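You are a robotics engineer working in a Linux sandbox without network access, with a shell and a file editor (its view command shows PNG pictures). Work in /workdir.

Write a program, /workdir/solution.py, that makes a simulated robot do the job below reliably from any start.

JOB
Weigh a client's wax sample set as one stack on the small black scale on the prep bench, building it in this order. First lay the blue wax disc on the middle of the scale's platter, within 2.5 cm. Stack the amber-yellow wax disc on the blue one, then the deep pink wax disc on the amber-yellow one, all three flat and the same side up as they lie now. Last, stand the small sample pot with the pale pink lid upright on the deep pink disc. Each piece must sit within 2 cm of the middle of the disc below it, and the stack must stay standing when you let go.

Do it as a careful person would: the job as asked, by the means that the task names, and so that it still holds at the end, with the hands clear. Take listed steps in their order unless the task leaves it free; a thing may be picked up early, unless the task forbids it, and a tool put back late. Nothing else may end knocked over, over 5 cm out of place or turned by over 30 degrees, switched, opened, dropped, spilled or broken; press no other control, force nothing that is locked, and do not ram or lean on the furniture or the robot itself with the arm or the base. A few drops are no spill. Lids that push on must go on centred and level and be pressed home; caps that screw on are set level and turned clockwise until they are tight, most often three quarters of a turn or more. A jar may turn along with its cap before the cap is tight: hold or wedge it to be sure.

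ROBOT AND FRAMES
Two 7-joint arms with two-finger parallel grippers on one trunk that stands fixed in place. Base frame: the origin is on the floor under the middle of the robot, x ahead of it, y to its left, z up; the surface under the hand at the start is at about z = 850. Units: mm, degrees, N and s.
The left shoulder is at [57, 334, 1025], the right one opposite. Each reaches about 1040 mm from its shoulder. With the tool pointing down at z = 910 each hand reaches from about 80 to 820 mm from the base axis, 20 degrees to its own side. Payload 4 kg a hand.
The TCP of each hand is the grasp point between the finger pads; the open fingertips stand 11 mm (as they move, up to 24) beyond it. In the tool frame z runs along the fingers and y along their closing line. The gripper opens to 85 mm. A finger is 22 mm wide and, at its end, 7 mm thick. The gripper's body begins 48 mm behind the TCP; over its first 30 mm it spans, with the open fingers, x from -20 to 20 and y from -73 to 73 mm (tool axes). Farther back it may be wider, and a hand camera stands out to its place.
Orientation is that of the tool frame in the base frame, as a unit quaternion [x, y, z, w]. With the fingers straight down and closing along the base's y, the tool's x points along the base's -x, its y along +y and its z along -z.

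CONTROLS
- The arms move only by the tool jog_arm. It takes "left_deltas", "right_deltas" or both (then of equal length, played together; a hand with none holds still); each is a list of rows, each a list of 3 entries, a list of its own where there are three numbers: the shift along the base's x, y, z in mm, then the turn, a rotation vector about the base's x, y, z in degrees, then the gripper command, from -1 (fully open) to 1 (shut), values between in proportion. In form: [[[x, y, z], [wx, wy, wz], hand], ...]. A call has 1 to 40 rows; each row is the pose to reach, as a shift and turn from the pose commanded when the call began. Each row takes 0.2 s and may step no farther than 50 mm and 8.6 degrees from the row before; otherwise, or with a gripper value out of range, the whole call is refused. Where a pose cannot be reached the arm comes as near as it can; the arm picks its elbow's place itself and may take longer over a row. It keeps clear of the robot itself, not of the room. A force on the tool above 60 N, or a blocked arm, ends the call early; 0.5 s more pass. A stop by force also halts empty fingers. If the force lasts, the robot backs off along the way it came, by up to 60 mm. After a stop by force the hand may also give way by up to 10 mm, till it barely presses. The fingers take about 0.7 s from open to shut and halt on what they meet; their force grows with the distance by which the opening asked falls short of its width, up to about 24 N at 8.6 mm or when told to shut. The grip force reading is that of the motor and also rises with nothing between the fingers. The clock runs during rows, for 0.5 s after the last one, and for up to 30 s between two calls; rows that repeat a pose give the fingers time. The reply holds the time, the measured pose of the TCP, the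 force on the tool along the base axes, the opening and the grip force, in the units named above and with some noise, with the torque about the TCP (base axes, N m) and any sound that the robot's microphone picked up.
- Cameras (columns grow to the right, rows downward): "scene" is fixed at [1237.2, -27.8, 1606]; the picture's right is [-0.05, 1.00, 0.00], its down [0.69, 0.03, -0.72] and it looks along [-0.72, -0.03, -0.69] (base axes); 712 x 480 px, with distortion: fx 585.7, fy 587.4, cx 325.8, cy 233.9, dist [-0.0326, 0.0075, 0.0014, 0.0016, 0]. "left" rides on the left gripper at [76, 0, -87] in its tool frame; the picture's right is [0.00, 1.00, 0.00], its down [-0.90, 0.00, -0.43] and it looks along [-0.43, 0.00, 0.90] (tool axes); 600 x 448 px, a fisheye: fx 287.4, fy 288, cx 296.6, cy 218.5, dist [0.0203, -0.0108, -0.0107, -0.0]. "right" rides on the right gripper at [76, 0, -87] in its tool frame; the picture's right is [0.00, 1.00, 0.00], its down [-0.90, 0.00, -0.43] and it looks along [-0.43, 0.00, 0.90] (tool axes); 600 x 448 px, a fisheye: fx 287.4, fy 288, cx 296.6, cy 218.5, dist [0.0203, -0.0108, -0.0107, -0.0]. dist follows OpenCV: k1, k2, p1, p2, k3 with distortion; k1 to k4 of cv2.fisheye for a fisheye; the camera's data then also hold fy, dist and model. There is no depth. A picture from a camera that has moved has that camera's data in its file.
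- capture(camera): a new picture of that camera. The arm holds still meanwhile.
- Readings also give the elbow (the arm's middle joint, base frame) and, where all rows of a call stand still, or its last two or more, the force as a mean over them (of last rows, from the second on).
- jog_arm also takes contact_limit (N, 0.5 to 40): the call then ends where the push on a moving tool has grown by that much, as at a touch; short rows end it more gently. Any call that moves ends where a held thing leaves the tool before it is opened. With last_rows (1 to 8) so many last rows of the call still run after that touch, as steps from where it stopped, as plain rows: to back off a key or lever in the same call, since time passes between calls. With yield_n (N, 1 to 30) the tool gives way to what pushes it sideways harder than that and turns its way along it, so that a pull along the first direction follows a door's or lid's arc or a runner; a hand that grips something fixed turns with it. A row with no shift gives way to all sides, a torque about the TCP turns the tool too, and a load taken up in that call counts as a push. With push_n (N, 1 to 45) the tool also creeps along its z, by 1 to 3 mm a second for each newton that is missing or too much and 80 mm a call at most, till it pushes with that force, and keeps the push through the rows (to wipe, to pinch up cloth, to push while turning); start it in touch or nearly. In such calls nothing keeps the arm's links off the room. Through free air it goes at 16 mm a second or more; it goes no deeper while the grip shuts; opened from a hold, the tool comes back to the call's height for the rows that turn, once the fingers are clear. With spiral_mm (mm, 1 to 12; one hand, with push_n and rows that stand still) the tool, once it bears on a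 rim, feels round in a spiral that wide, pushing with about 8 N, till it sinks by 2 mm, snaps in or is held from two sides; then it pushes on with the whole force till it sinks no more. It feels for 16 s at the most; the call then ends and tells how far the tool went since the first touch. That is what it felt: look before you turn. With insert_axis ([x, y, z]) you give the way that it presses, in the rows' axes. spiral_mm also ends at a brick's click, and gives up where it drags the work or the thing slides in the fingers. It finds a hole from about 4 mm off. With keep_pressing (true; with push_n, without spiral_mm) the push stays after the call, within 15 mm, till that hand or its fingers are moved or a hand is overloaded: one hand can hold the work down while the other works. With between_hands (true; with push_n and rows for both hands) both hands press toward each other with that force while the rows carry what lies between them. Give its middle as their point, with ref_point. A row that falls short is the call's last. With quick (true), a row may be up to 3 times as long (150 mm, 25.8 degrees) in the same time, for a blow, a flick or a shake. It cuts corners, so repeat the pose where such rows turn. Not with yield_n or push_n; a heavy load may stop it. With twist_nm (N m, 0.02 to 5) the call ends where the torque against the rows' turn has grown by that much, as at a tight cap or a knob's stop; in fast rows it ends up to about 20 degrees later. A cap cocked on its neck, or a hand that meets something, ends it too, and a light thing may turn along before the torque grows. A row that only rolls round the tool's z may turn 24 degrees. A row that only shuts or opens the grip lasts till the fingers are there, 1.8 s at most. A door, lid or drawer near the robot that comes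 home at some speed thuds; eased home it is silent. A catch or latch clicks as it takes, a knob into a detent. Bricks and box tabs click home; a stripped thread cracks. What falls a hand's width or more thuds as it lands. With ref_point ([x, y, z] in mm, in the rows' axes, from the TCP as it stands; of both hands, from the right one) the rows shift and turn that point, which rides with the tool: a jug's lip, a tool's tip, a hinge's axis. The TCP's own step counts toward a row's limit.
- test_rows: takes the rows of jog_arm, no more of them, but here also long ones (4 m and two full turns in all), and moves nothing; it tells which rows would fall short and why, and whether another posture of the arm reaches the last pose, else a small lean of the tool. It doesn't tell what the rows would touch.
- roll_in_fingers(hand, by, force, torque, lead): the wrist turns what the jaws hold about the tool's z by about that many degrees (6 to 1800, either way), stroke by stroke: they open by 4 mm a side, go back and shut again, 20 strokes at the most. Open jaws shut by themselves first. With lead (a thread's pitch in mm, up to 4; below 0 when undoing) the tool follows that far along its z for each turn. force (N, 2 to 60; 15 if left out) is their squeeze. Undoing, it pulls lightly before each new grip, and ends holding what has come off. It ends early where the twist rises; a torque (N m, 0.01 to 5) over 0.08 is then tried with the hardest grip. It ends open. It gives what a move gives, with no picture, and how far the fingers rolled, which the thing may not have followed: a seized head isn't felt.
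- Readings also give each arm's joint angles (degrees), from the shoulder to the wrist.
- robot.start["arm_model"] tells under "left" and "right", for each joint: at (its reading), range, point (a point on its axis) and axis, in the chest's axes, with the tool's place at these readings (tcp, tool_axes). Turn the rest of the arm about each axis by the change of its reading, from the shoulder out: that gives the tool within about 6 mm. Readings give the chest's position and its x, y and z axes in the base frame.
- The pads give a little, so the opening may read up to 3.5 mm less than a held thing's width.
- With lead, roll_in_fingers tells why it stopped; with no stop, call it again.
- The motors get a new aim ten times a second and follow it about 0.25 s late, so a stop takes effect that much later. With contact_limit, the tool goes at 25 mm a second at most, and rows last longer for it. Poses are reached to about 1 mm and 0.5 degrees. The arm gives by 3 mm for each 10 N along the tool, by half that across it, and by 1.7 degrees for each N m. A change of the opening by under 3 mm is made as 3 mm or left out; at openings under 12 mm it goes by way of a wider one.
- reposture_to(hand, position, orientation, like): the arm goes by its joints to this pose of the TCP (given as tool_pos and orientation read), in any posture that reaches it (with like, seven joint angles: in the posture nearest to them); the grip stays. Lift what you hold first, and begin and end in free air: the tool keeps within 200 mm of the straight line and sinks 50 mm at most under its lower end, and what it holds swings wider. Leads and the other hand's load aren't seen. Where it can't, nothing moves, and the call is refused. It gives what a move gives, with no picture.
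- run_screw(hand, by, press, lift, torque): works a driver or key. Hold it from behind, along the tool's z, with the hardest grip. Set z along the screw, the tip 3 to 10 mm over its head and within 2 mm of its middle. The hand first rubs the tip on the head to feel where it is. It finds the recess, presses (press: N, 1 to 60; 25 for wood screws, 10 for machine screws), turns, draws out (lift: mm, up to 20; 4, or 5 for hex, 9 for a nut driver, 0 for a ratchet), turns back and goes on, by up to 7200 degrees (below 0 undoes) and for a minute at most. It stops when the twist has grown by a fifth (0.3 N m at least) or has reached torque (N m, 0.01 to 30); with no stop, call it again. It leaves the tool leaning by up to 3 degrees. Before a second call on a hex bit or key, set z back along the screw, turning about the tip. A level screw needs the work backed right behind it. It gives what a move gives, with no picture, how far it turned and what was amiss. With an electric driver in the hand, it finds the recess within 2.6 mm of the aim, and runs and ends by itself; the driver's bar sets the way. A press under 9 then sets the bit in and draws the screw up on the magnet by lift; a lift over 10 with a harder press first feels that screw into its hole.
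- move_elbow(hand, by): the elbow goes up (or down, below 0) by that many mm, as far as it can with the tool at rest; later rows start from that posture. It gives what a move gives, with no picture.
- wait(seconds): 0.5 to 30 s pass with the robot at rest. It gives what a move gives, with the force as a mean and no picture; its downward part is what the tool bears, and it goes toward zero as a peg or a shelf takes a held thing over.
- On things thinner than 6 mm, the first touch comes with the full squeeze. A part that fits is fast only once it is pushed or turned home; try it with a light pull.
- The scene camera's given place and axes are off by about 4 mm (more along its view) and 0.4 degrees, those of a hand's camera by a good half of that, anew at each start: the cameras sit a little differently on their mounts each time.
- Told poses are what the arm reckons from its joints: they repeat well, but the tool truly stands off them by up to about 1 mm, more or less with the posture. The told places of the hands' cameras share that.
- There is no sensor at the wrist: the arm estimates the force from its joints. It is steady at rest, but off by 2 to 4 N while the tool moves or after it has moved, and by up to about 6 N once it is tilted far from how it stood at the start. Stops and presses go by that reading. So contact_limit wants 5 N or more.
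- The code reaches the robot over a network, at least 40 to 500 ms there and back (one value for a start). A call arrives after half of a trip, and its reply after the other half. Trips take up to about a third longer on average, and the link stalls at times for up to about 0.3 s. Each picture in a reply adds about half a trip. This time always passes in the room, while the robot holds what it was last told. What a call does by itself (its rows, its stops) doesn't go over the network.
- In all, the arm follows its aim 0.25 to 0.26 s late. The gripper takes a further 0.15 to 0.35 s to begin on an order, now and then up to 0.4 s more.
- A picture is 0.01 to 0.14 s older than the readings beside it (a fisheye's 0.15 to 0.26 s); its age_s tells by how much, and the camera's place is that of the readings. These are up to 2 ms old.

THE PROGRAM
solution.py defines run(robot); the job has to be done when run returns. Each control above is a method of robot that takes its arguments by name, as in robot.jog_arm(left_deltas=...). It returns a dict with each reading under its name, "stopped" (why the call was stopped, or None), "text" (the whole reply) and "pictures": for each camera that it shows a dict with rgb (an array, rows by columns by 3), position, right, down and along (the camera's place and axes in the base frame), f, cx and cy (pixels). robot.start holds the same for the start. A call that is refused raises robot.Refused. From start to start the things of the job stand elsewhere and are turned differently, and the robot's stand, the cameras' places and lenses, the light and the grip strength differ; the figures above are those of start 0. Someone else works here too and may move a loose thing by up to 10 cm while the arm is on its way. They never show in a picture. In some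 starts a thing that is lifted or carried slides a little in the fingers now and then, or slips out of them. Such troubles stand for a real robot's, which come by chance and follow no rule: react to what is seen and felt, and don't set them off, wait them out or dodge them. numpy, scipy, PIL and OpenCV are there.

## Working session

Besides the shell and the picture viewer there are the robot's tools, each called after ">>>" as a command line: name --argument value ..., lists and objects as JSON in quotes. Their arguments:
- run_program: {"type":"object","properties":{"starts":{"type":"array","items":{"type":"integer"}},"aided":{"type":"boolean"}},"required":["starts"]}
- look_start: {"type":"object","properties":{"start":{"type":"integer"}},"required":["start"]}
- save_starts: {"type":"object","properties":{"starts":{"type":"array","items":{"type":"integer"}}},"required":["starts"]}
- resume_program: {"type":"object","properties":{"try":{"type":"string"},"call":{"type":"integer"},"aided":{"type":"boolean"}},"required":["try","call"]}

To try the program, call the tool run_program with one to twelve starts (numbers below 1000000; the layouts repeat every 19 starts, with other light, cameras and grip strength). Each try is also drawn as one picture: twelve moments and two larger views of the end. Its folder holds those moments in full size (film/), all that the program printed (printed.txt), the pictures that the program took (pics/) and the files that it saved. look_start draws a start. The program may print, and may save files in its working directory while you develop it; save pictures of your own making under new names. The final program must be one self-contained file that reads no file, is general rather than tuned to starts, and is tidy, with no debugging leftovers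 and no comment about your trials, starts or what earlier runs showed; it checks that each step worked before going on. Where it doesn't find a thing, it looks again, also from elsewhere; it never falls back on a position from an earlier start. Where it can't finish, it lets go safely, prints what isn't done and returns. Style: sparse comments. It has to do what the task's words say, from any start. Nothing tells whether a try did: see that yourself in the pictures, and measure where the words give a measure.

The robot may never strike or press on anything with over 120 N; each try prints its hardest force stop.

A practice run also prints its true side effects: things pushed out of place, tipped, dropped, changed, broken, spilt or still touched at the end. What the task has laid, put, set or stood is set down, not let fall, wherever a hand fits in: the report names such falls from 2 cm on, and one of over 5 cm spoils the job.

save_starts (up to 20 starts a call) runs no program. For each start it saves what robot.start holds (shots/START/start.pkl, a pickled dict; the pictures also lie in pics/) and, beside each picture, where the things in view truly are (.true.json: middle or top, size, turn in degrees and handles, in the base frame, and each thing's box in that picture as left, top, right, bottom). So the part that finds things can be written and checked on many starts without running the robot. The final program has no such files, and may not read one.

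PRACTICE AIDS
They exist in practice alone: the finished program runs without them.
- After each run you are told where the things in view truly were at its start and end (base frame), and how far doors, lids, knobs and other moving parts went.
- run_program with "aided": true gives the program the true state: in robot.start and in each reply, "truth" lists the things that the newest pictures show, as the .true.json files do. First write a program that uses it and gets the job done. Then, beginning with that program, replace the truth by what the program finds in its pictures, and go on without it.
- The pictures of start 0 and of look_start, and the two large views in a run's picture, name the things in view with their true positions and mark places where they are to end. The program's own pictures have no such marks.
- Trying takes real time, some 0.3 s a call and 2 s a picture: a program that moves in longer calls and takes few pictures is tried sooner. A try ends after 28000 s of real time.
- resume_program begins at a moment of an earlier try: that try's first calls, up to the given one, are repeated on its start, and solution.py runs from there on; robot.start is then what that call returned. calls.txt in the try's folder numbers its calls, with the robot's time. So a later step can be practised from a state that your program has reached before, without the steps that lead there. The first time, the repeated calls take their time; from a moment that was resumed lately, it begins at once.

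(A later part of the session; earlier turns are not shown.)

```bash
cd /workdir && cat dev/mk.sh && wc -l dev/part1.py dev/part2.py && cat dev/part1.py
```

```text
#!/bin/bash
cd /workdir/dev
cat part1.py part2.py > sol.py
if [ "$1" = final ]; then cp sol.py ../solution.py; else cat sol.py wrap.py $2 > ../solution.py; fi
python3 -m py_compile ../solution.py && rm -rf ../__pycache__
  359 dev/part1.py
  606 dev/part2.py
  965 total
"""Build the stack of three wax discs and the sample pot on the bench scale.

The right hand does the stacking. It leans forward to reach the scale, which
also lets its camera look straight down. The left hand brings pieces nearer
that the right cannot take.
"""
from collections import namedtuple
from contextlib import suppress

import cv2
import numpy as np
from scipy import ndimage
from scipy.spatial.transform import Rotation

BENCH = 850.0
PLATTER = BENCH + 32.5
PANEL = BENCH + 23.0
AREA = (np.array([330.0, -480.0]), np.array([1030.0, 680.0]))
CELL = 2.0
UP = np.array([0.0, 0.0, 1.0])

# rim: height of the outline seen from above; tint: log(R/G), log(B/G) less the bench's;
# bears: the hardest grip, in N, that leaves no dent.
Piece = namedtuple("Piece", "name radius height rim tint spread bears")
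DISCS = (
    Piece("blue disc", 20.5, 16.0, 4.0, (-0.57, 0.42), 0.24, np.inf),
    Piece("amber disc", 20.5, 16.0, 4.0, (0.28, -0.93), 0.40, np.inf),
    Piece("deep pink disc", 20.5, 16.0, 4.0, (0.57, 0.21), 0.22, 22.0),
)
POT = Piece("sample pot", 15.5, 19.0, 17.0, (0.18, 0.08), 0.11, np.inf)
PIECES = DISCS + (POT,)
POT_BASE = POT._replace(radius=14.8, tint=(0.03, 0.07), spread=0.06)
POT_SIDE_TINT = (0.0, 0.07)
CLOTH_TINT = (-0.36, 0.31)


class Setback(Exception):
    """A step went wrong and can be tried again."""


class Stuck(Exception):
    """The job cannot go on."""


def heading(yaw):
    a = np.radians(yaw)
    return np.stack([np.cos(a), np.sin(a)], axis=-1)


def turned(points, yaw):
    return points @ np.array([heading(yaw), heading(yaw + 90)])


def lattice(lo, hi, step):
    axes = [np.arange(a, b + 1e-6, d) for a, b, d in zip(lo, hi, np.broadcast_to(step, 2))]
    return np.dstack(np.meshgrid(*axes, indexing="ij"))


GRID = lattice(*AREA, CELL)


def span(a, b):
    return np.linalg.norm(np.asarray(a)[..., :2] - np.asarray(b)[..., :2], axis=-1)


def blur(image, sigma):
    return cv2.GaussianBlur(image.astype(np.float32), (0, 0), sigma)


def round_mask(radius):
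    reach = int(radius)
    return np.uint8(span(lattice((-reach, -reach), (reach, reach), 1), (0, 0)) <= radius)


def swell(image, distance):
    return cv2.dilate(np.float32(image), round_mask(distance / CELL))


def drop_specks(mask, area):
    labels, _ = ndimage.label(mask)
    return mask & (np.bincount(labels.ravel()) >= area)[labels]


def lookup(image, points):
    index = np.rint((points[..., :2] - AREA[0]) / CELL).astype(int)
    index = np.clip(index, 0, np.array(image.shape[:2]) - 1)
    return image[index[..., 0], index[..., 1]]


# ---------------------------------------------------------------- seeing


def log_colour(rgb):
    level = np.log(rgb + 8.0)
    red, green, blue = np.moveaxis(level, -1, 0)
    return np.stack([red - green, blue - green, level.mean(axis=-1)], axis=-1)


def likeness(colour, tint, spread):
    return np.exp(-((colour[..., :2] - tint) ** 2).sum(axis=-1) / spread**2)


def roughness(colour):
    light = blur(colour[..., 2], 0.5)
    return blur(np.abs(light - blur(light, 1.5)), 1.5)


class View:
    """A picture, read on level planes with colours taken relative to the bench."""

    def __init__(self, picture):
        self.picture = picture
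        self.eye = np.asarray(picture["position"], float)
        self.rgb = np.asarray(picture["rgb"], np.float32)
        rgb, seen = self.pixels(GRID, BENCH)
        seen &= (rgb.max(axis=-1) < 253) & (span(GRID, self.eye) < 1.3 * (self.eye[2] - BENCH))
        if seen.sum() < 500:
            raise Stuck("a camera does not show the bench")
        colour = log_colour(rgb)
        bare = seen & (colour[..., 2] >= np.percentile(colour[seen, 2], 55))
        for reach in (0.3, 0.15, 0.08):
            self.bench = np.median(colour[bare], axis=0)
            off = span(colour, self.bench)
            bare &= off <= max(reach, off[bare].min())
        self.grain = max(np.percentile(roughness(colour)[bare], 60), 0.015)

    def project(self, points):
        pic = self.picture
        x, y, z = ((points - self.eye) @ pic[axis] for axis in ("right", "down", "along"))
        k = list(pic.get("dist", ())) + [0.0] * 5
        if pic.get("model") == "fisheye":
            r = np.hypot(x, y) + 1e-9
            a = np.arctan2(r, z)
            gain = a * (1 + k[0] * a**2 + k[1] * a**4 + k[2] * a**6 + k[3] * a**8) / r
            u, v, seen = x * gain, y * gain, a < 1.03
        else:
            x, y = x / np.maximum(z, 1), y / np.maximum(z, 1)
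            q = np.minimum(x * x + y * y, 2.0)
            gain = 1 + k[0] * q + k[1] * q**2 + k[4] * q**3
            u = x * gain + 2 * k[2] * x * y + k[3] * (q + 2 * x * x)
            v = y * gain + 2 * k[3] * x * y + k[2] * (q + 2 * y * y)
            seen = (z > 1) & (q < 2.0)
        u, v = pic["cx"] + pic["f"] * u, pic["cy"] + pic.get("fy", pic["f"]) * v
        rows, columns = self.rgb.shape[:2]
        return u, v, seen & (u >= 0) & (u <= columns - 1) & (v >= 0) & (v <= rows - 1)

    def pixels(self, grid, z, image=None):
        u, v, seen = self.project(np.dstack([grid, np.full(grid.shape[:2], z)]))
        values = cv2.remap(self.rgb if image is None else image, np.float32(u), np.float32(v),
                           cv2.INTER_LINEAR, borderMode=cv2.BORDER_REPLICATE)
        return values, seen

    def colours(self, grid, z):
        rgb, seen = self.pixels(grid, z)
        return (log_colour(rgb) - self.bench) * seen[..., None], seen

    def shifted(self, xy, z, to_z):
        """Where the line of sight through a point on one plane meets another."""
        return self.eye[:2] + (xy - self.eye[:2]) * (self.eye[2] - to_z) / (self.eye[2] - z)

    def dropped(self, point, to_z):
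        return np.r_[self.shifted(point[:2], point[2], to_z), to_z]


def find_blobs(view, piece, lo, hi, foot=BENCH):
    """Round patches of the piece's colour and size, as (score, xy), best first."""
    grid = lattice(lo, hi, CELL)
    colour, _ = view.colours(grid, foot + 0.5 * (piece.rim + piece.height))
    lit = np.clip((colour[..., 2] + 1.5) / 0.4, 0, 1)
    match = blur(likeness(blur(colour, 0.7), piece.tint, piece.spread) * lit, 1.2)
    # Reflections can tint the bench like a pale piece, but they leave it speckled.
    plain = 1.0
    if span(piece.tint, (0, 0)) < 0.3:
        plain = 1 / (1 + (roughness(colour) / (0.6 * view.grain)) ** 4)

    def ring(image, size):
        offsets = np.rint(heading(np.arange(0, 360, 30)) * size * piece.radius / CELL)
        return np.sort([ndimage.shift(image, o, order=0) for o in offsets], axis=0)

    inside = ring(match, 0.6)[:8].mean(axis=0) * plain
    score = blur(inside - ring(match * plain, 1.55)[-4:].mean(axis=0), 1.0)
    peaks = (score == ndimage.maximum_filter(score, 15)) & (score > 0.15)
    return sorted(zip(score[peaks], grid[peaks]), key=lambda blob: -blob[0])


def fit_circle(points, tolerance):
    """Circle through most of the points: centre, radius and the share that lies on it."""
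    n = len(points)
    terms, squares = np.c_[2 * points, np.ones(n)], (points**2).sum(axis=1)

    def through(chosen):
        x, y, c = np.linalg.lstsq(terms[chosen], squares[chosen], rcond=None)[0]
        radius = np.sqrt(max(c + x * x + y * y, 0))
        return np.array([x, y]), radius, np.abs(span(points, (x, y)) - radius) < tolerance

    trios = [(i + np.arange(3) * gap) % n for i in range(n) for gap in (n // 3, n // 5)]
    centre, radius, on = max(map(through, trios), key=lambda fit: fit[2].sum())
    for _ in range(2):
        if on.sum() >= 3:
            centre, radius, on = through(on)
    return centre, radius, on.mean()


def fit_piece(view, piece, xy, foot):
    """Middle of the piece's underside, from its outline in a close view; None if not there."""
    z, radius = foot + piece.rim, piece.radius
    rays = heading(np.arange(0, 360, 7.5))
    for _ in range(3):
        radii = np.arange(0.2 * radius, 1.5 * radius, 0.25)
        grid = xy + rays[:, None] * radii[None, :, None]
        rgb, _ = view.pixels(grid, z)
        colour, _ = view.colours(grid, z)
        # Glare clips the red first, and then the true tint is redder than it reads.
        clipped = (rgb[..., 0] > 245) & (rgb[..., 1] < 240)
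        colour[clipped, 0] = np.maximum(colour[clipped, 0], max(piece.tint[0], POT.tint[0]))
        own = np.median(colour[:, radii < 0.7 * radius].reshape(-1, 3), axis=0)
        if likeness(own, piece.tint, piece.spread) < 0.2 or own[2] < -1.4:
            return None
        fading = -ndimage.gaussian_filter1d(likeness(colour, own[:2], piece.spread), 3, 1, 1)
        rough = radii[np.argmax(fading * (radii > 0.6 * radius), axis=1)]
        change = np.linalg.norm(ndimage.gaussian_filter1d(rgb, 2, 1, 1), axis=-1)
        edge = radii[np.argmax(change * (np.abs(radii - rough[:, None]) < 1.3), axis=1)]
        shift, radius, share = fit_circle(rays * edge[:, None], 0.7)
        xy = xy + shift
        if not 0.7 < radius / piece.radius < 1.5:
            return None
    if share < 0.45:
        return None
    depth = view.eye[2] - z
    radius += 0.45 * depth / view.picture["f"]  # blur eats into the outline
    rim_z = view.eye[2] - depth * piece.radius / radius
    return view.dropped(np.r_[xy, z], rim_z) - piece.rim * UP


def see_piece(view, piece, near, within):
    """The piece as a hand camera sees it within a distance of an expected place."""
    reach = within + 2 * piece.radius
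    blobs = find_blobs(view, piece, near[:2] - reach, near[:2] + reach, near[2])
    for xy in [xy for _, xy in blobs[:3]] + [near[:2]]:
        place = fit_piece(view, piece, xy, near[2])
        if place is not None and span(place, near) < within and place[2] > BENCH - 15:
            return place
    return None


def see_fallen_pot(view, near, within):
    """The pot on its side, a pink strip along a grey body: its middle, and where its lid points."""
    z, pad = near[2] + 1.4 * POT.radius, 20
    grid = lattice(near[:2] - within - pad, near[:2] + within + pad, 1)
    patch, core = lattice((-pad, -pad), (pad, pad), 1), np.s_[pad:-pad, pad:-pad]
    colour = blur(view.colours(grid, z)[0], 1)
    pale = swell((span(colour, POT.tint) > 0.3) | (colour[..., 2] < -1.6), 6) == 0
    tints = np.float32(colour[..., :2] * (1, 2) * pale[..., None])
    lid = span(blur(colour, 1.2), np.add(POT.tint, (0.03, 0))) < 0.1
    body = span(blur(colour, 2), POT_SIDE_TINT) < 0.08

    def match(yaw):
        along, across = np.moveaxis(turned(patch, -yaw), -1, 0)
        inside = (np.abs(along) < POT.height / 2) & (np.abs(across) < POT.radius - 1)
        model = inside[..., None] * np.where(along[..., None] > 3, POT.tint, POT_SIDE_TINT)
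        scores = cv2.matchTemplate(tints, blur(model * (1, 2), 1), cv2.TM_CCOEFF_NORMED)
        for part, ahead, aside in ((lid, 6, 7), (body, -3, 6), (~lid, 6, 21)):
            for offset in np.rint(turned([(ahead, aside), (ahead, -aside)], yaw)).astype(int):
                scores *= np.roll(part, -offset, (0, 1))[core]
        return scores.max(), yaw, grid[core].reshape(-1, 2)[scores.argmax()]

    score, yaw, xy = max(map(match, range(-180, 180, 6)))
    return (np.r_[xy, z], yaw) if score > 0.72 else (None, None)


def looks_flat(view, piece, place):
    """Whether the face that is up shades evenly. A disc's top is domed, its underside flat."""
    spots = lattice((-1, -1), (1, 1), 0.1)
    colour, _ = view.colours(place[:2] + piece.radius * spots, place[2] + piece.rim)
    inside = span(spots, (0, 0)) < 0.8
    light, terms = blur(colour[..., 2], 0.8)[inside], np.insert(spots[inside], 0, 1, axis=1)
    return np.std(light - terms @ np.linalg.lstsq(terms, light, rcond=None)[0]) < 0.045


def find_clutter(view):
    """Masks of the things on the bench, of its bare top, and of what is blue."""
    colour = log_colour(view.rgb) - view.bench
    soft = blur(colour, 1.8)
    lit = soft[..., 2] > -0.6
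    coloured = span(soft, (0, 0)) > np.where(lit, 0.26, 0.42)
    # The bench is speckled, so what is smooth lies on it.
    contrast = cv2.morphologyEx(blur(colour[..., 2], 0.8), cv2.MORPH_GRADIENT, round_mask(2.5))
    pale = lit & ~coloured
    usual = blur(np.minimum(contrast, 0.35) * pale, 25) / (blur(pale, 25) + 1e-3)
    smooth = pale & (contrast < 0.33 * usual) & (soft[..., 1] < 2 * soft[..., 0] + 0.19)
    blue = span(soft, CLOTH_TINT) < 0.24
    masks, seen = view.pixels(GRID, BENCH + 4, np.float32(np.dstack([lit, coloured, smooth, blue])))
    lit, coloured, smooth, blue = np.moveaxis(masks > 0.5, -1, 0) & seen
    things = drop_specks(coloured, 20) | (swell(drop_specks(smooth, 10), 4) > 0)
    return things, ~drop_specks(things | ~lit, 60), blue


def wide_parts(mask, radius):
    return swell(ndimage.distance_transform_edt(mask) * CELL > radius, radius + 2) > 0


class Scale(namedtuple("Scale", "middle yaw")):
    """Its own axes start at the platter's middle; the first points away from the display."""

    DIGITS = np.array([-85.0, 18.0])
    BUTTON = np.array([-86.0, -46.0])

    def own(self, points):
        return turned(np.asarray(points)[..., :2] - self.middle, -self.yaw)

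    def off_platter(self, points):
        return np.abs(self.own(points)).max(axis=-1) - 64

    def off_body(self, points):
        return (np.abs(self.own(points) + (17, 0)) - (87, 70)).max(axis=-1)


def scale_face():
    """Points on and round the front panel, with their log brightness against the bench."""
    points = lattice((-114, -78), (-69, 78), 3.0).reshape(-1, 2)
    from_digits = np.abs(points - Scale.DIGITS)
    light = np.where((points[:, 0] > -102) & (np.abs(points[:, 1]) < 67), -1.15, -0.15)
    light[(from_digits < (10, 34)).all(axis=1)] = -2.2
    light[span(points, Scale.BUTTON) < 9.5] = 0.0
    keep = ~(from_digits < (10, 22)).all(axis=1)
    return points[keep], light[keep]


def find_scale(view):
    """Match the scale's panel and plain platter round each patch of glowing cyan digits."""
    colour, _ = view.colours(GRID, PANEL)
    light = blur(colour[..., 2], 0.6)
    cyan = np.clip(-colour[..., 0] - 0.25 - 2 * np.clip(colour[..., 1] - 0.2, 0, 9), 0, 0.5)
    glow = blur(cyan * np.clip(light - ndimage.minimum_filter(light, 9) - 0.5, 0, 1), 4)
    grain = roughness(view.colours(GRID, PLATTER)[0])
    plain = np.clip(1 - grain / 0.03, 0, 1)
    face, shades = scale_face()
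    shades = (shades - shades.mean()) / shades.std()
    platter = lattice((-48, -48), (48, 48), 12.0).reshape(-1, 2)

    def best(digits, yaws, reach, step):
        fits = []
        for yaw in yaws:
            middles = digits - turned(Scale.DIGITS, yaw)
            middles = lattice(middles - reach, middles + reach, step).reshape(-1, 1, 2)
            got = lookup(light, middles + turned(face, yaw))
            score = (got * shades).mean(axis=1) / (got.std(axis=1) + 0.05)
            score += 0.4 * lookup(plain, middles + turned(platter, yaw)).mean(axis=1)
            fits.append((score.max(), Scale(middles[score.argmax(), 0], yaw)))
        return max(fits, key=lambda fit: fit[0])

    peaks = (glow == ndimage.maximum_filter(glow, 25)) & (glow > 0.02)
    seeds = GRID[peaks][np.argsort(-glow[peaks])[:5]]
    if not len(seeds):
        return None
    _, scale = max((best(seed, range(-180, 180, 6), 12, 4) for seed in seeds), key=lambda fit: fit[0])
    digits = scale.middle + turned(Scale.DIGITS, scale.yaw)
    score, scale = best(digits, scale.yaw + np.arange(-6, 6.1, 0.75), 5, 1)
    return scale if score > 0.75 else None
```

```bash
cd /workdir && sed -n 1,420p dev/part2.py
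```

```text
# ---------------------------------------------------------------- moving

REST = {"left": np.array([330.0, 560.0, 1150.0]), "right": np.array([330.0, -400.0, 1120.0])}
OPEN = 85.0
JAW_PLAY = 14.0
FULL_BITE = 8.6
NARROWEST = 15.0
WRIST_TO_TCP = 309.5
LEANS = (30, 38, 46, 54)
# Leans to take a fallen pot with, each with the lean to let it go with.
TIPS_FROM_SIDE = {22: 74, 66: -8}
TIPS_FROM_LID = {2: 74, 66: -8}
EASY_JOINTS = [0, 0, 0, 90, 0, 90, 0]

Grip = namedtuple("Grip", "arm yaw lean cost")


def attitude(yaw, lean):
    """Fingers down and leaning toward the yaw, with the camera on their upper side."""
    return Rotation.from_euler("ZYZ", [yaw, 180 - lean, 180], degrees=True)


def fingertip(opening):
    return np.interp(opening, (0, 30, 40, 55, 85), (24, 23.3, 22.2, 20, 11))


def grip_offset(piece, yaw, lean):
    """From a piece's underside to the TCP. The discs taper upward, so the grip is at the foot."""
    lowest = attitude(yaw, lean).apply([-11, 0, fingertip(2 * piece.radius)])
    return np.r_[0.15 * (lean - 45) * heading(yaw), 1.8] - lowest


def gripper_points(piece):
    """Points on the gripper, in tool axes, as it stands round a piece."""
    tip, inner = fingertip(2 * piece.radius), piece.radius + JAW_PLAY / 2
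    # Each slice: z, half thickness, and the y that it spans.
    slices = [(tip, 11, inner, inner + 7), (5, 11, inner, inner + 9), (-15, 11, inner, inner + 14),
              (-30, 14, inner, inner + 24), (-48, 20, 0, inner + 35), (-70, 20, 0, inner + 35),
              (-90, 38, 0, 40), (-140, 45, 0, 45)]
    return np.array([(x, side * y, z) for z, half, near, far in slices for side in (-1, 1)
                     for x in (-half, 0, half) for y in np.linspace(near, far, 4)])


class Arm:
    def __init__(self, robot, side):
        self.robot, self.side, self.reading = robot, side, robot.start
        self.model = robot.start["arm_model"][side]
        self.shoulder = np.add(robot.start["chest position"], self.model["point"][1])
        self.jaws = OPEN
        self.yaw, self.lean = 0.0, 0.0
        self.full_grips = []
        self.height_bias = 0.0

    @property
    def at(self):
        return np.array(self.reading[self.side + "_tool_pos"], float)

    @property
    def turn(self):
        return Rotation.from_quat(self.reading[self.side + "_orientation"])

    @property
    def opening(self):
        return self.reading[self.side + "_opening"]

    @property
    def grip_force(self):
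        return self.reading[self.side + "_grip_force"]

    @property
    def holding(self):
        return self.grip_force > 2

    @property
    def winding(self):
        """How far the shoulder's two turning joints are from their middles."""
        return np.abs(self.reading[self.side + "_joint angles"])[[0, 2]].max()

    def bearing(self, points):
        way = points[..., :2] - self.shoulder[:2]
        return np.degrees(np.arctan2(way[..., 1], way[..., 0]))

    def reaches(self, at, yaw, lean):
        back, up = WRIST_TO_TCP * heading(90 - lean)
        stretch = np.hypot(span(at[..., :2] - back * heading(yaw), self.shoulder),
                           at[..., 2] + up - self.shoulder[2])
        return (stretch > 300) & (stretch < 715)

    def view(self):
        return View(self.robot.capture(camera=self.side)["pictures"][self.side])

    def jog(self, shifts_and_turns, **options):
        rows = [[shift, turn, 1 - 2 * self.jaws / OPEN] for shift, turn in shifts_and_turns]
        self.reading = self.robot.jog_arm(**{self.side + "_deltas": rows}, **options)
        return not self.reading["stopped"]

    def set_jaws(self, opening):
        self.jaws = opening
        self.jog([([0, 0, 0], [0, 0, 0])] * 2)

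    def squeeze(self, width, force):
        """Ask for an opening so far under the width that the fingers press with that force."""
        strength = max(self.full_grips, default=45.0)
        opening = max(width - FULL_BITE * force / strength, NARROWEST)
        if opening < self.jaws - 2.5:
            self.set_jaws(opening)
        if self.holding and self.opening - self.jaws > FULL_BITE + 2:
            self.full_grips.append(self.grip_force)

    def follow(self, poses, step=38, **options):
        """Go through (position, yaw, lean) poses; False if stopped or fallen short."""
        track = [(self.at, self.turn)]
        for goal, self.yaw, self.lean in poses:
            at, turn = track[-1]
            swing = (attitude(self.yaw, self.lean) * turn.inv()).as_rotvec()
            count = int(max(np.linalg.norm(goal - at) / step, np.linalg.norm(swing) / 0.12)) + 1
            for share in np.arange(1, count + 1) / count:
                track.append((at + share * (goal - at), Rotation.from_rotvec(share * swing) * turn))
        for first in range(1, len(track), 40):
            part, undo = track[first:first + 40], self.turn.inv()
            rows = [((at - self.at).tolist(), (turn * undo).as_rotvec(degrees=True).tolist())
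                    for at, turn in part]
            if not self.jog(rows, **options) or not self.is_at(*part[-1]):
                return False
        return True

    def is_at(self, at, turn):
        return np.linalg.norm(self.at - at) < 6 and (turn * self.turn.inv()).magnitude() < 0.06

    def move(self, at, **options):
        return self.follow([(at, self.yaw, self.lean)], **options)

    def travel(self, at, yaw, lean):
        """Go through free air, changing the arm's posture if the one it has falls short."""
        if self.is_at(at, attitude(yaw, lean)) and abs(self.opening - self.jaws) < 5:
            return
        if self.follow([(at, yaw, lean)]):
            return
        if self.reading["stopped"]:
            raise Setback(f"the {self.side} hand was stopped on its way")
        self.reposture(at)

    def reposture(self, at):
        self.reading = self.robot.reposture_to(
            hand=self.side, position=at.tolist(), like=EASY_JOINTS,
            orientation=attitude(self.yaw, self.lean).as_quat().tolist())

    def unfold(self):
        """Bring the camera to the far side of the hand, turning the way the wrist allows."""
        way = np.sign(self.model["at"][6] * self.model["axis"][6][2])
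        rest = REST[self.side]
        self.follow([((self.at + rest) / 2, 90 * way, 0), (rest, 0, 0)])

    def rest(self):
        self.travel(REST[self.side], 0, 0)
        if self.winding > 70:
            with suppress(self.robot.Refused):
                self.reposture(REST[self.side])

    def withdraw(self):
        """Straight up out of whatever is round the fingers, then up and back."""
        clear = self.at + 40 * UP
        above = clear + np.r_[-60 * heading(self.yaw), 65]
        self.follow([(clear, self.yaw, self.lean), (above, self.yaw, self.lean)], step=22)


# ---------------------------------------------------------------- planning

CARRY_HEIGHT = 28.0
CARRY_MARGIN = 16.0
HAND_RADIUS = 38.0


def clutter_heights(things):
    tall = swell(wide_parts(things, 28), 12) > 0
    return BENCH + np.where(tall, 55.0, 20.0 * things)


def find_detour(start, goal, price, allowed):
    """The corner that makes the cheapest way of two straight legs."""
    corners = GRID[::10, ::10][allowed[::10, ::10]]
    corners = np.vstack([(start + goal) / 2, corners])
    shares = np.linspace(0, 1, 40)[:, None, None]
    cost = sum(span(corners, end) * lookup(price, end + shares * (corners - end)).mean(axis=0)
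               for end in (start, goal))
    return corners[cost.argmin()]


def low_track(corners, heights):
    """Places for a piece's underside along the corners, just high enough to clear all."""
    marks = np.r_[0, np.cumsum(span(corners[1:], corners[:-1]))]
    along = np.linspace(0, marks[-1], int(marks[-1] / 20) + 2)
    xy = np.stack([np.interp(along, marks, column) for column in corners.T], axis=1)
    needed = np.maximum(lookup(swell(heights, HAND_RADIUS), xy) + CARRY_MARGIN, BENCH + CARRY_HEIGHT)
    return np.c_[xy, (needed - np.abs(along[:, None] - along)).max(axis=1)]


# ---------------------------------------------------------------- the job

SEATED_WITHIN = 9.0
MAX_STEPS = 36


class Job:
    def __init__(self, robot):
        self.robot = robot
        self.left, self.right = self.arms = Arm(robot, "left"), Arm(robot, "right")
        self.scale = None
        self.stack = []
        self.lead = None
        self.failed_grips = []
        self.first_rise = {}
        # The arm that is down at the bench, and its piece's underside from the TCP, by its yaw.
        self.arm = self.held = None

    @property
    def piece(self):
        return PIECES[len(self.stack)]

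    @property
    def pot_was_handled(self):
        return self.piece is POT and POT in self.first_rise

    @property
    def goal(self):
        if not self.stack:
            return np.r_[self.scale.middle, PLATTER]
        return self.stack[-1] + PIECES[len(self.stack) - 1].height * UP

    def build(self):
        for arm in self.arms:
            arm.unfold()
        self.locate_scale()
        for _ in range(MAX_STEPS):
            try:
                self.step()
            except (Setback, self.robot.Refused) as trouble:
                print(f"Trying the {self.piece.name} again: {trouble}.")
                self.let_go()
            if len(self.stack) == len(PIECES):
                return
        raise Stuck("too many attempts failed")

    def step(self):
        """Look at the piece; count it if it sits on the stack, else bring it on its way."""
        place, lid_yaw, view = self.locate_piece()
        self.lead = place
        off = span(place, self.goal)
        if off < SEATED_WITHIN:
            print(f"The {self.piece.name} is in place, {off:.0f} mm off the middle.")
            self.stack.append(place)
            self.lead, self.failed_grips = None, []
            return
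        self.chart(view, place)
        if lid_yaw is not None:
            print("The sample pot lies on its side; standing it up.")
            self.tip_pot(place, lid_yaw)
            return
        self.approach(place, self.grips(place))
        view = self.arm.view()
        if self.pot_was_handled and see_piece(view, POT_BASE, place, 9) is not None:
            print("The sample pot is upside down; laying it on its side.")
            self.tip_pot(place)
            return
        self.pick(place, view)
        if self.arm is self.left:
            self.put_aside()
        else:
            self.put_on_stack()

    # ---- what is where

    def survey(self):
        for arm in self.arms:
            arm.rest()
        self.scene = View(self.robot.capture(camera="scene")["pictures"]["scene"])
        self.things, self.bare, blue = find_clutter(self.scene)
        self.cloth = ndimage.binary_fill_holes(blue & (swell(wide_parts(blue, 60), 26) > 0))

    def overviews(self):
        """The scene camera's view, then views from the hands over each part of the bench."""
        self.survey()
        yield self.scene
        for spot in lattice((560, -260), (780, 460), (220, 240)).reshape(-1, 2):
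            view = self.look(np.r_[spot, BENCH + 110])
            if view:
                yield view

    def look(self, place):
        grip = min(self.grips(place), key=lambda grip: grip.cost, default=None)
        if grip is None:
            return None
        self.hover(place, grip)
        return grip.arm.view()

    def locate_scale(self):
        for overview in self.overviews():
            lead = find_scale(overview)
            view = lead and self.look(np.r_[lead.middle, PLATTER])
            self.scale = view and find_scale(view)
            if self.scale:
                return
        raise Stuck("the scale is not to be seen")

    def follow_scale(self, view):
        scale = find_scale(view)
        if scale and span(scale.middle, self.scale.middle) > 8:
            self.stack = [np.r_[scale.middle + turned(self.scale.own(place), scale.yaw), place[2]]
                          for place in self.stack]
            self.scale = scale

    def leads(self):
        if self.lead is not None:
            yield from self.lead[:2] + [(0, 0), (40, 0), (0, 40)]
        for overview in self.overviews():
            yield from [xy for _, xy in find_blobs(overview, self.piece, *AREA) if xy[0] < 970][:3]

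    def sight(self, view, near):
        place = see_piece(view, self.piece, near, 140)
        if place is not None or not self.pot_was_handled:
            return place, None
        place, lid_yaw = see_fallen_pot(view, near, 120)
        if place is not None and self.scale.off_body(place) > 0:
            return place, lid_yaw
        return see_piece(view, POT_BASE, near, 100), None

    def locate_piece(self):
        """The piece's underside, where its lid points if it has fallen, and the view from above."""
        for lead in self.leads():
            found = None
            for _ in range(3):
                near = np.r_[lead[:2], lookup(self.supports(), lead)]
                view = self.look(near)
                if view is None:
                    break
                if self.scale.off_platter(near) < 0:
                    self.follow_scale(view)
                lead, lid_yaw = self.sight(view, near)
                if lead is None:
                    break
                found = view.dropped(lead, lookup(self.supports(), lead)), lid_yaw, view
                if span(lead, near) < 25:
                    break
            if found:
                return found
        raise Stuck(f"the {self.piece.name} is not to be seen")

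    def supports(self):
        """Height of what a piece would rest on, over the whole bench."""
        level = BENCH + 4.0 * self.cloth
        level[self.scale.off_body(GRID) < 0] = PANEL
        level[self.scale.off_platter(GRID) < 0] = PLATTER
        for piece, place in zip(PIECES, self.stack):
            level[span(GRID, place) < piece.radius + 1] = place[2] + piece.height
        return level

    def chart(self, view, place):
        """Heights of all but the piece: near it from the hand's view, else from the scene's."""

        def off_scale(seen_by, margin):
            raised = seen_by.shifted(GRID, BENCH, PLATTER)
            return np.minimum(self.scale.off_body(GRID), self.scale.off_body(raised)) > margin

        things, _, blue = find_clutter(view)
        away = span(GRID, place)
        at_rim = view.shifted(GRID, BENCH, place[2] + self.piece.rim)
        others = span(at_rim, place) > self.piece.radius + 5
        cloth = blue & others & (swell(self.cloth, 30) > 0)
        near = clutter_heights(things & others & ~cloth & off_scale(view, 6) & (away < 200))
        far = clutter_heights(self.things & ~self.cloth & off_scale(self.scene, 25))
        supports = np.where((away < 70) & self.cloth, BENCH + 4.0 * cloth, self.supports())
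        self.heights = np.maximum.reduce([near, np.where(away > 70, far, BENCH + 4.0 * cloth), supports])
        self.heights[span(self.scale.own(GRID), Scale.BUTTON) < 14] = PLATTER

    # ---- taking a piece

    def grips(self, place, leans=LEANS, lid_yaw=None):
        """Ways to take the piece. A pot on its side is taken in line with its axis."""
        for arm in self.arms:
            bearing = arm.bearing(place)
            ways = [(swing, lean) for swing in range(-75, 76, 15) for lean in leans]
            if lid_yaw is not None:
                swing = (lid_yaw - bearing + 90) % 360 - 90
                ways = [(swing, min(leans)) if swing < 90 else (swing - 180, max(leans))]
            for swing, lean in ways:
                yaw = bearing + swing
                if arm.reaches(place + grip_offset(self.piece, yaw, lean), yaw, lean):
                    cost = 0.02 * abs(swing) + 0.12 * abs(lean - 30) + 2.5 * (arm is self.left)
                    yield Grip(arm, yaw, lean, cost)

    def choose_grip(self, place, grips):
        margins = [swell(self.heights, margin) for margin in (0, 2, 4, 6, 8)]
        points = gripper_points(self.piece)

        def cost(grip):
            at = place + grip_offset(self.piece, grip.yaw, grip.lean)
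            hand = at + attitude(grip.yaw, grip.lean).apply(points)
            hits = np.array([hand[:, 2] < lookup(heights, hand) for heights in margins])
            failures = sum(span(where, place) < 15 and abs(yaw - grip.yaw) < 20
                           for where, yaw in self.failed_grips)
            return grip.cost + 2 * hits.any(axis=1).sum() + 40 * hits.mean() + 6 * failures

        grip = min(grips, key=cost, default=None)
        if grip is None:
            raise Stuck(f"the {self.piece.name} is out of reach")
        return grip

    def hover(self, place, grip):
        for arm in self.arms:
            arm.jaws = OPEN
            if arm is not grip.arm or arm.winding > 130:
                arm.rest()
        at = place + grip_offset(self.piece, grip.yaw, grip.lean)
        grip.arm.travel(at + np.r_[-60 * heading(grip.yaw), 105], grip.yaw, grip.lean)

    def approach(self, place, grips):
        grip = self.choose_grip(place, grips)
        self.failed_grips.append((place, grip.yaw))
```

```bash
cd /workdir && sed -n '421,$p' dev/part2.py
```

```text
        self.hover(place, grip)
        self.arm, grip.arm.jaws = grip.arm, 2 * self.piece.radius + JAW_PLAY
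        at = place + grip_offset(self.piece, grip.yaw, grip.lean)
        if not self.arm.move(at + 32 * UP, step=25):
            raise Setback("the hand could not get over it")

    def pick(self, place, view):
        seen = see_piece(view, self.piece, place, 9)
        if seen is None:
            raise Setback("it has moved")
        self.check_side_up(view, seen, place[2])
        place = view.dropped(seen, place[2])
        self.lower_round(place)
        seen = see_piece(self.arm.view(), self.piece, place, 7)
        if seen is None:
            raise Setback("it is not between the fingers")
        self.arm.height_bias = seen[2] - place[2]
        self.close_on(place)

    def lower_round(self, place):
        arm = self.arm
        at = place + grip_offset(self.piece, arm.yaw, arm.lean)
        if not arm.move(at, step=5, contact_limit=8):
            if arm.at[2] > at[2] + 4:
                raise Setback("something is under the fingers")
            arm.move(arm.at + 3 * UP)

    def close_on(self, place):
        piece, arm = self.piece, self.arm
        arm.squeeze(2 * piece.radius - 1, piece.bears)
        arm.squeeze(arm.opening, piece.bears)
        if not arm.holding or not -6 < arm.opening - 2 * piece.radius < 4:
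            raise Setback("the fingers did not close on it")
        self.note_hold(place)
        self.failed_grips.pop()

    def check_side_up(self, view, seen, level):
        """A disc that has fallen over shows a flat face, and its rim stands higher than at first."""
        piece, rise = self.piece, seen[2] - level
        higher = rise > self.first_rise.setdefault(piece, rise) + 5
        if piece in DISCS and higher and looks_flat(view, piece, seen):
            raise Stuck(f"the {piece.name} has landed upside down")

    # ---- carrying it

    def note_hold(self, place):
        way = place - self.arm.at
        self.held = np.r_[turned(way[:2], -self.arm.yaw), way[2]]

    def tcp_for(self, place, yaw):
        return place - np.r_[turned(self.held[:2], yaw), self.held[2]]

    def held_place(self):
        return self.arm.at + np.r_[turned(self.held[:2], self.arm.yaw), self.held[2]]

    def confirm(self, arrived=True):
        self.lead = self.held_place()
        self.arm.squeeze(self.arm.opening, self.piece.bears)
        if not self.arm.holding:
            raise Setback("it slipped out of the fingers")
        if not arrived:
            raise Setback("the hand could not go on with it")

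    def carry(self, goal, direct=False):
        """Take the piece over a goal, low and round other things, so that a slip does no harm."""
        arm, start = self.arm, self.held_place()[:2]
        corners = [start, goal[:2]]
        if not direct:
            price = 1 + 3 * swell(~self.bare | (self.heights > BENCH), 22)
            price += 30 * swell(self.heights > BENCH + 40, HAND_RADIUS + 10)
            reach = max(span(np.array(corners), arm.shoulder))
            allowed = (price == 1) & (span(GRID, arm.shoulder) < reach)
            corners.insert(1, find_detour(*corners, price, allowed))
        track = low_track(np.array(corners), self.heights)
        swing = (arm.yaw - arm.bearing(start)) * np.linspace(1, 0, len(track))
        poses = [(self.tcp_for(place, yaw), yaw, arm.lean)
                 for place, yaw in zip(track, arm.bearing(track) + swing)]
        self.confirm(arm.follow(poses, step=24))

    def check_hold(self):
        """Measure how the piece sits in the fingers; returns the view and how far it has slid."""
        view, expected = self.arm.view(), self.held_place()
        seen = see_piece(view, self.piece, expected, 12)
        if seen is None:
            return view, 0.0
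        slid = np.clip(expected[2] - seen[2] + self.arm.height_bias, -2, 14)
        self.note_hold(view.dropped(seen, expected[2] - slid))
        return view, slid

    def put_on_stack(self):
        """Come in over the platter's side, and climb only once the platter is underneath."""
        arm, goal = self.arm, self.goal
        side = np.sign(self.scale.own(GRID[self.bare].mean(axis=0))[1])
        entry, outside = goal[:2] + turned(np.array([[-44, 50 * side], [-44, 130 * side]]), self.scale.yaw)
        if self.scale.off_platter(self.held_place()) > 0:
            self.carry(outside)
            if self.check_hold()[1] > 5:
                print(f"The {self.piece.name} has slid in the fingers; taking a new grip.")
                self.put_aside()
                return
        self.carry(entry, direct=True)
        view, _ = self.check_hold()
        if self.stack and not self.shows_stack(view):
            print("The stack is not as it was left.")
            self.carry(outside, direct=True)
            self.put_aside()
            self.lead = self.stack.pop()
            return
        over = self.tcp_for(goal + 12 * UP, arm.yaw)
        climb = np.r_[arm.at[:2], max(arm.at[2], over[2])]
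        self.confirm(arm.follow([(at, arm.yaw, arm.lean) for at in (climb, over)], step=16))
        self.set_down(goal[2])

    def shows_stack(self, view):
        top, place = PIECES[len(self.stack) - 1], self.stack[-1]
        blobs = find_blobs(view, top, place[:2] - 50, place[:2] + 50, place[2])
        return any(span(xy, place) < 10 for _, xy in blobs)

    def free_spot(self, *leans):
        """A free part of the bench nearby, which the right hand gets at easily."""
        room = ndimage.distance_transform_edt(self.bare & (self.heights <= BENCH)) * CELL
        holds = np.dstack([GRID, np.full(room.shape, BENCH + 60)])
        handy = span(GRID, self.right.shoulder) < 790
        for lean in leans:
            handy &= self.arm.reaches(holds, self.arm.bearing(GRID), lean)
        score = np.minimum(room, 60) - 0.1 * span(GRID, self.held_place())
        return GRID[handy][score[handy].argmax()]

    def put_aside(self):
        self.carry(self.free_spot(self.arm.lean))
        self.set_down(BENCH)

    def tip_pot(self, place, lid_yaw=None):
        """Tip the fallen pot so far that it settles a quarter turn on."""
        tips = TIPS_FROM_LID if lid_yaw is None else TIPS_FROM_SIDE
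        self.approach(place, self.grips(place, tips, lid_yaw))
        self.lower_round(place)
        self.close_on(place)
        arm, lean = self.arm, tips[self.arm.lean]
        self.carry(self.free_spot(arm.lean, lean))
        place = self.held_place()
        arrived = arm.follow([(place + grip_offset(POT, arm.yaw, lean), arm.yaw, lean)])
        self.note_hold(place - 4 * UP)
        self.confirm(arrived)
        self.set_down(BENCH)

    def set_down(self, level):
        """Feel down until the piece rests, let go and draw the hand away."""
        arm = self.arm
        lowest = self.tcp_for(np.r_[self.held_place()[:2], BENCH - 8], arm.yaw)
        for _ in range(2):
            arm.move(lowest, step=1, contact_limit=5)
            self.confirm()
            # The force reading is rough, so a touch that comes early is tried once more.
            if self.held_place()[2] < level + 2.5:
                break
        arm.move(arm.at + 1.5 * UP)
        self.release()

    def release(self):
        arm, self.arm, self.held = self.arm, None, None
        arm.set_jaws(2 * self.piece.radius + JAW_PLAY)
        arm.withdraw()

    def let_go(self):
        if self.held is not None and self.arm.holding:
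            with suppress(Setback):
                self.set_down(lookup(self.supports(), self.held_place()))
        if self.arm:
            self.release()


def run(robot):
    job = Job(robot)
    try:
        job.build()
    except (Stuck, Setback, robot.Refused) as trouble:
        print(f"Stopping: {trouble}.")
    try:
        job.let_go()
        for arm in job.arms:
            arm.rest()
    except (Setback, robot.Refused) as trouble:
        print(f"The hands are not back at rest: {trouble}.")
    missing = [piece.name for piece in PIECES[len(job.stack):]]
    print("Not stacked: " + ", ".join(missing) + "." if missing else "The stack is complete.")
```

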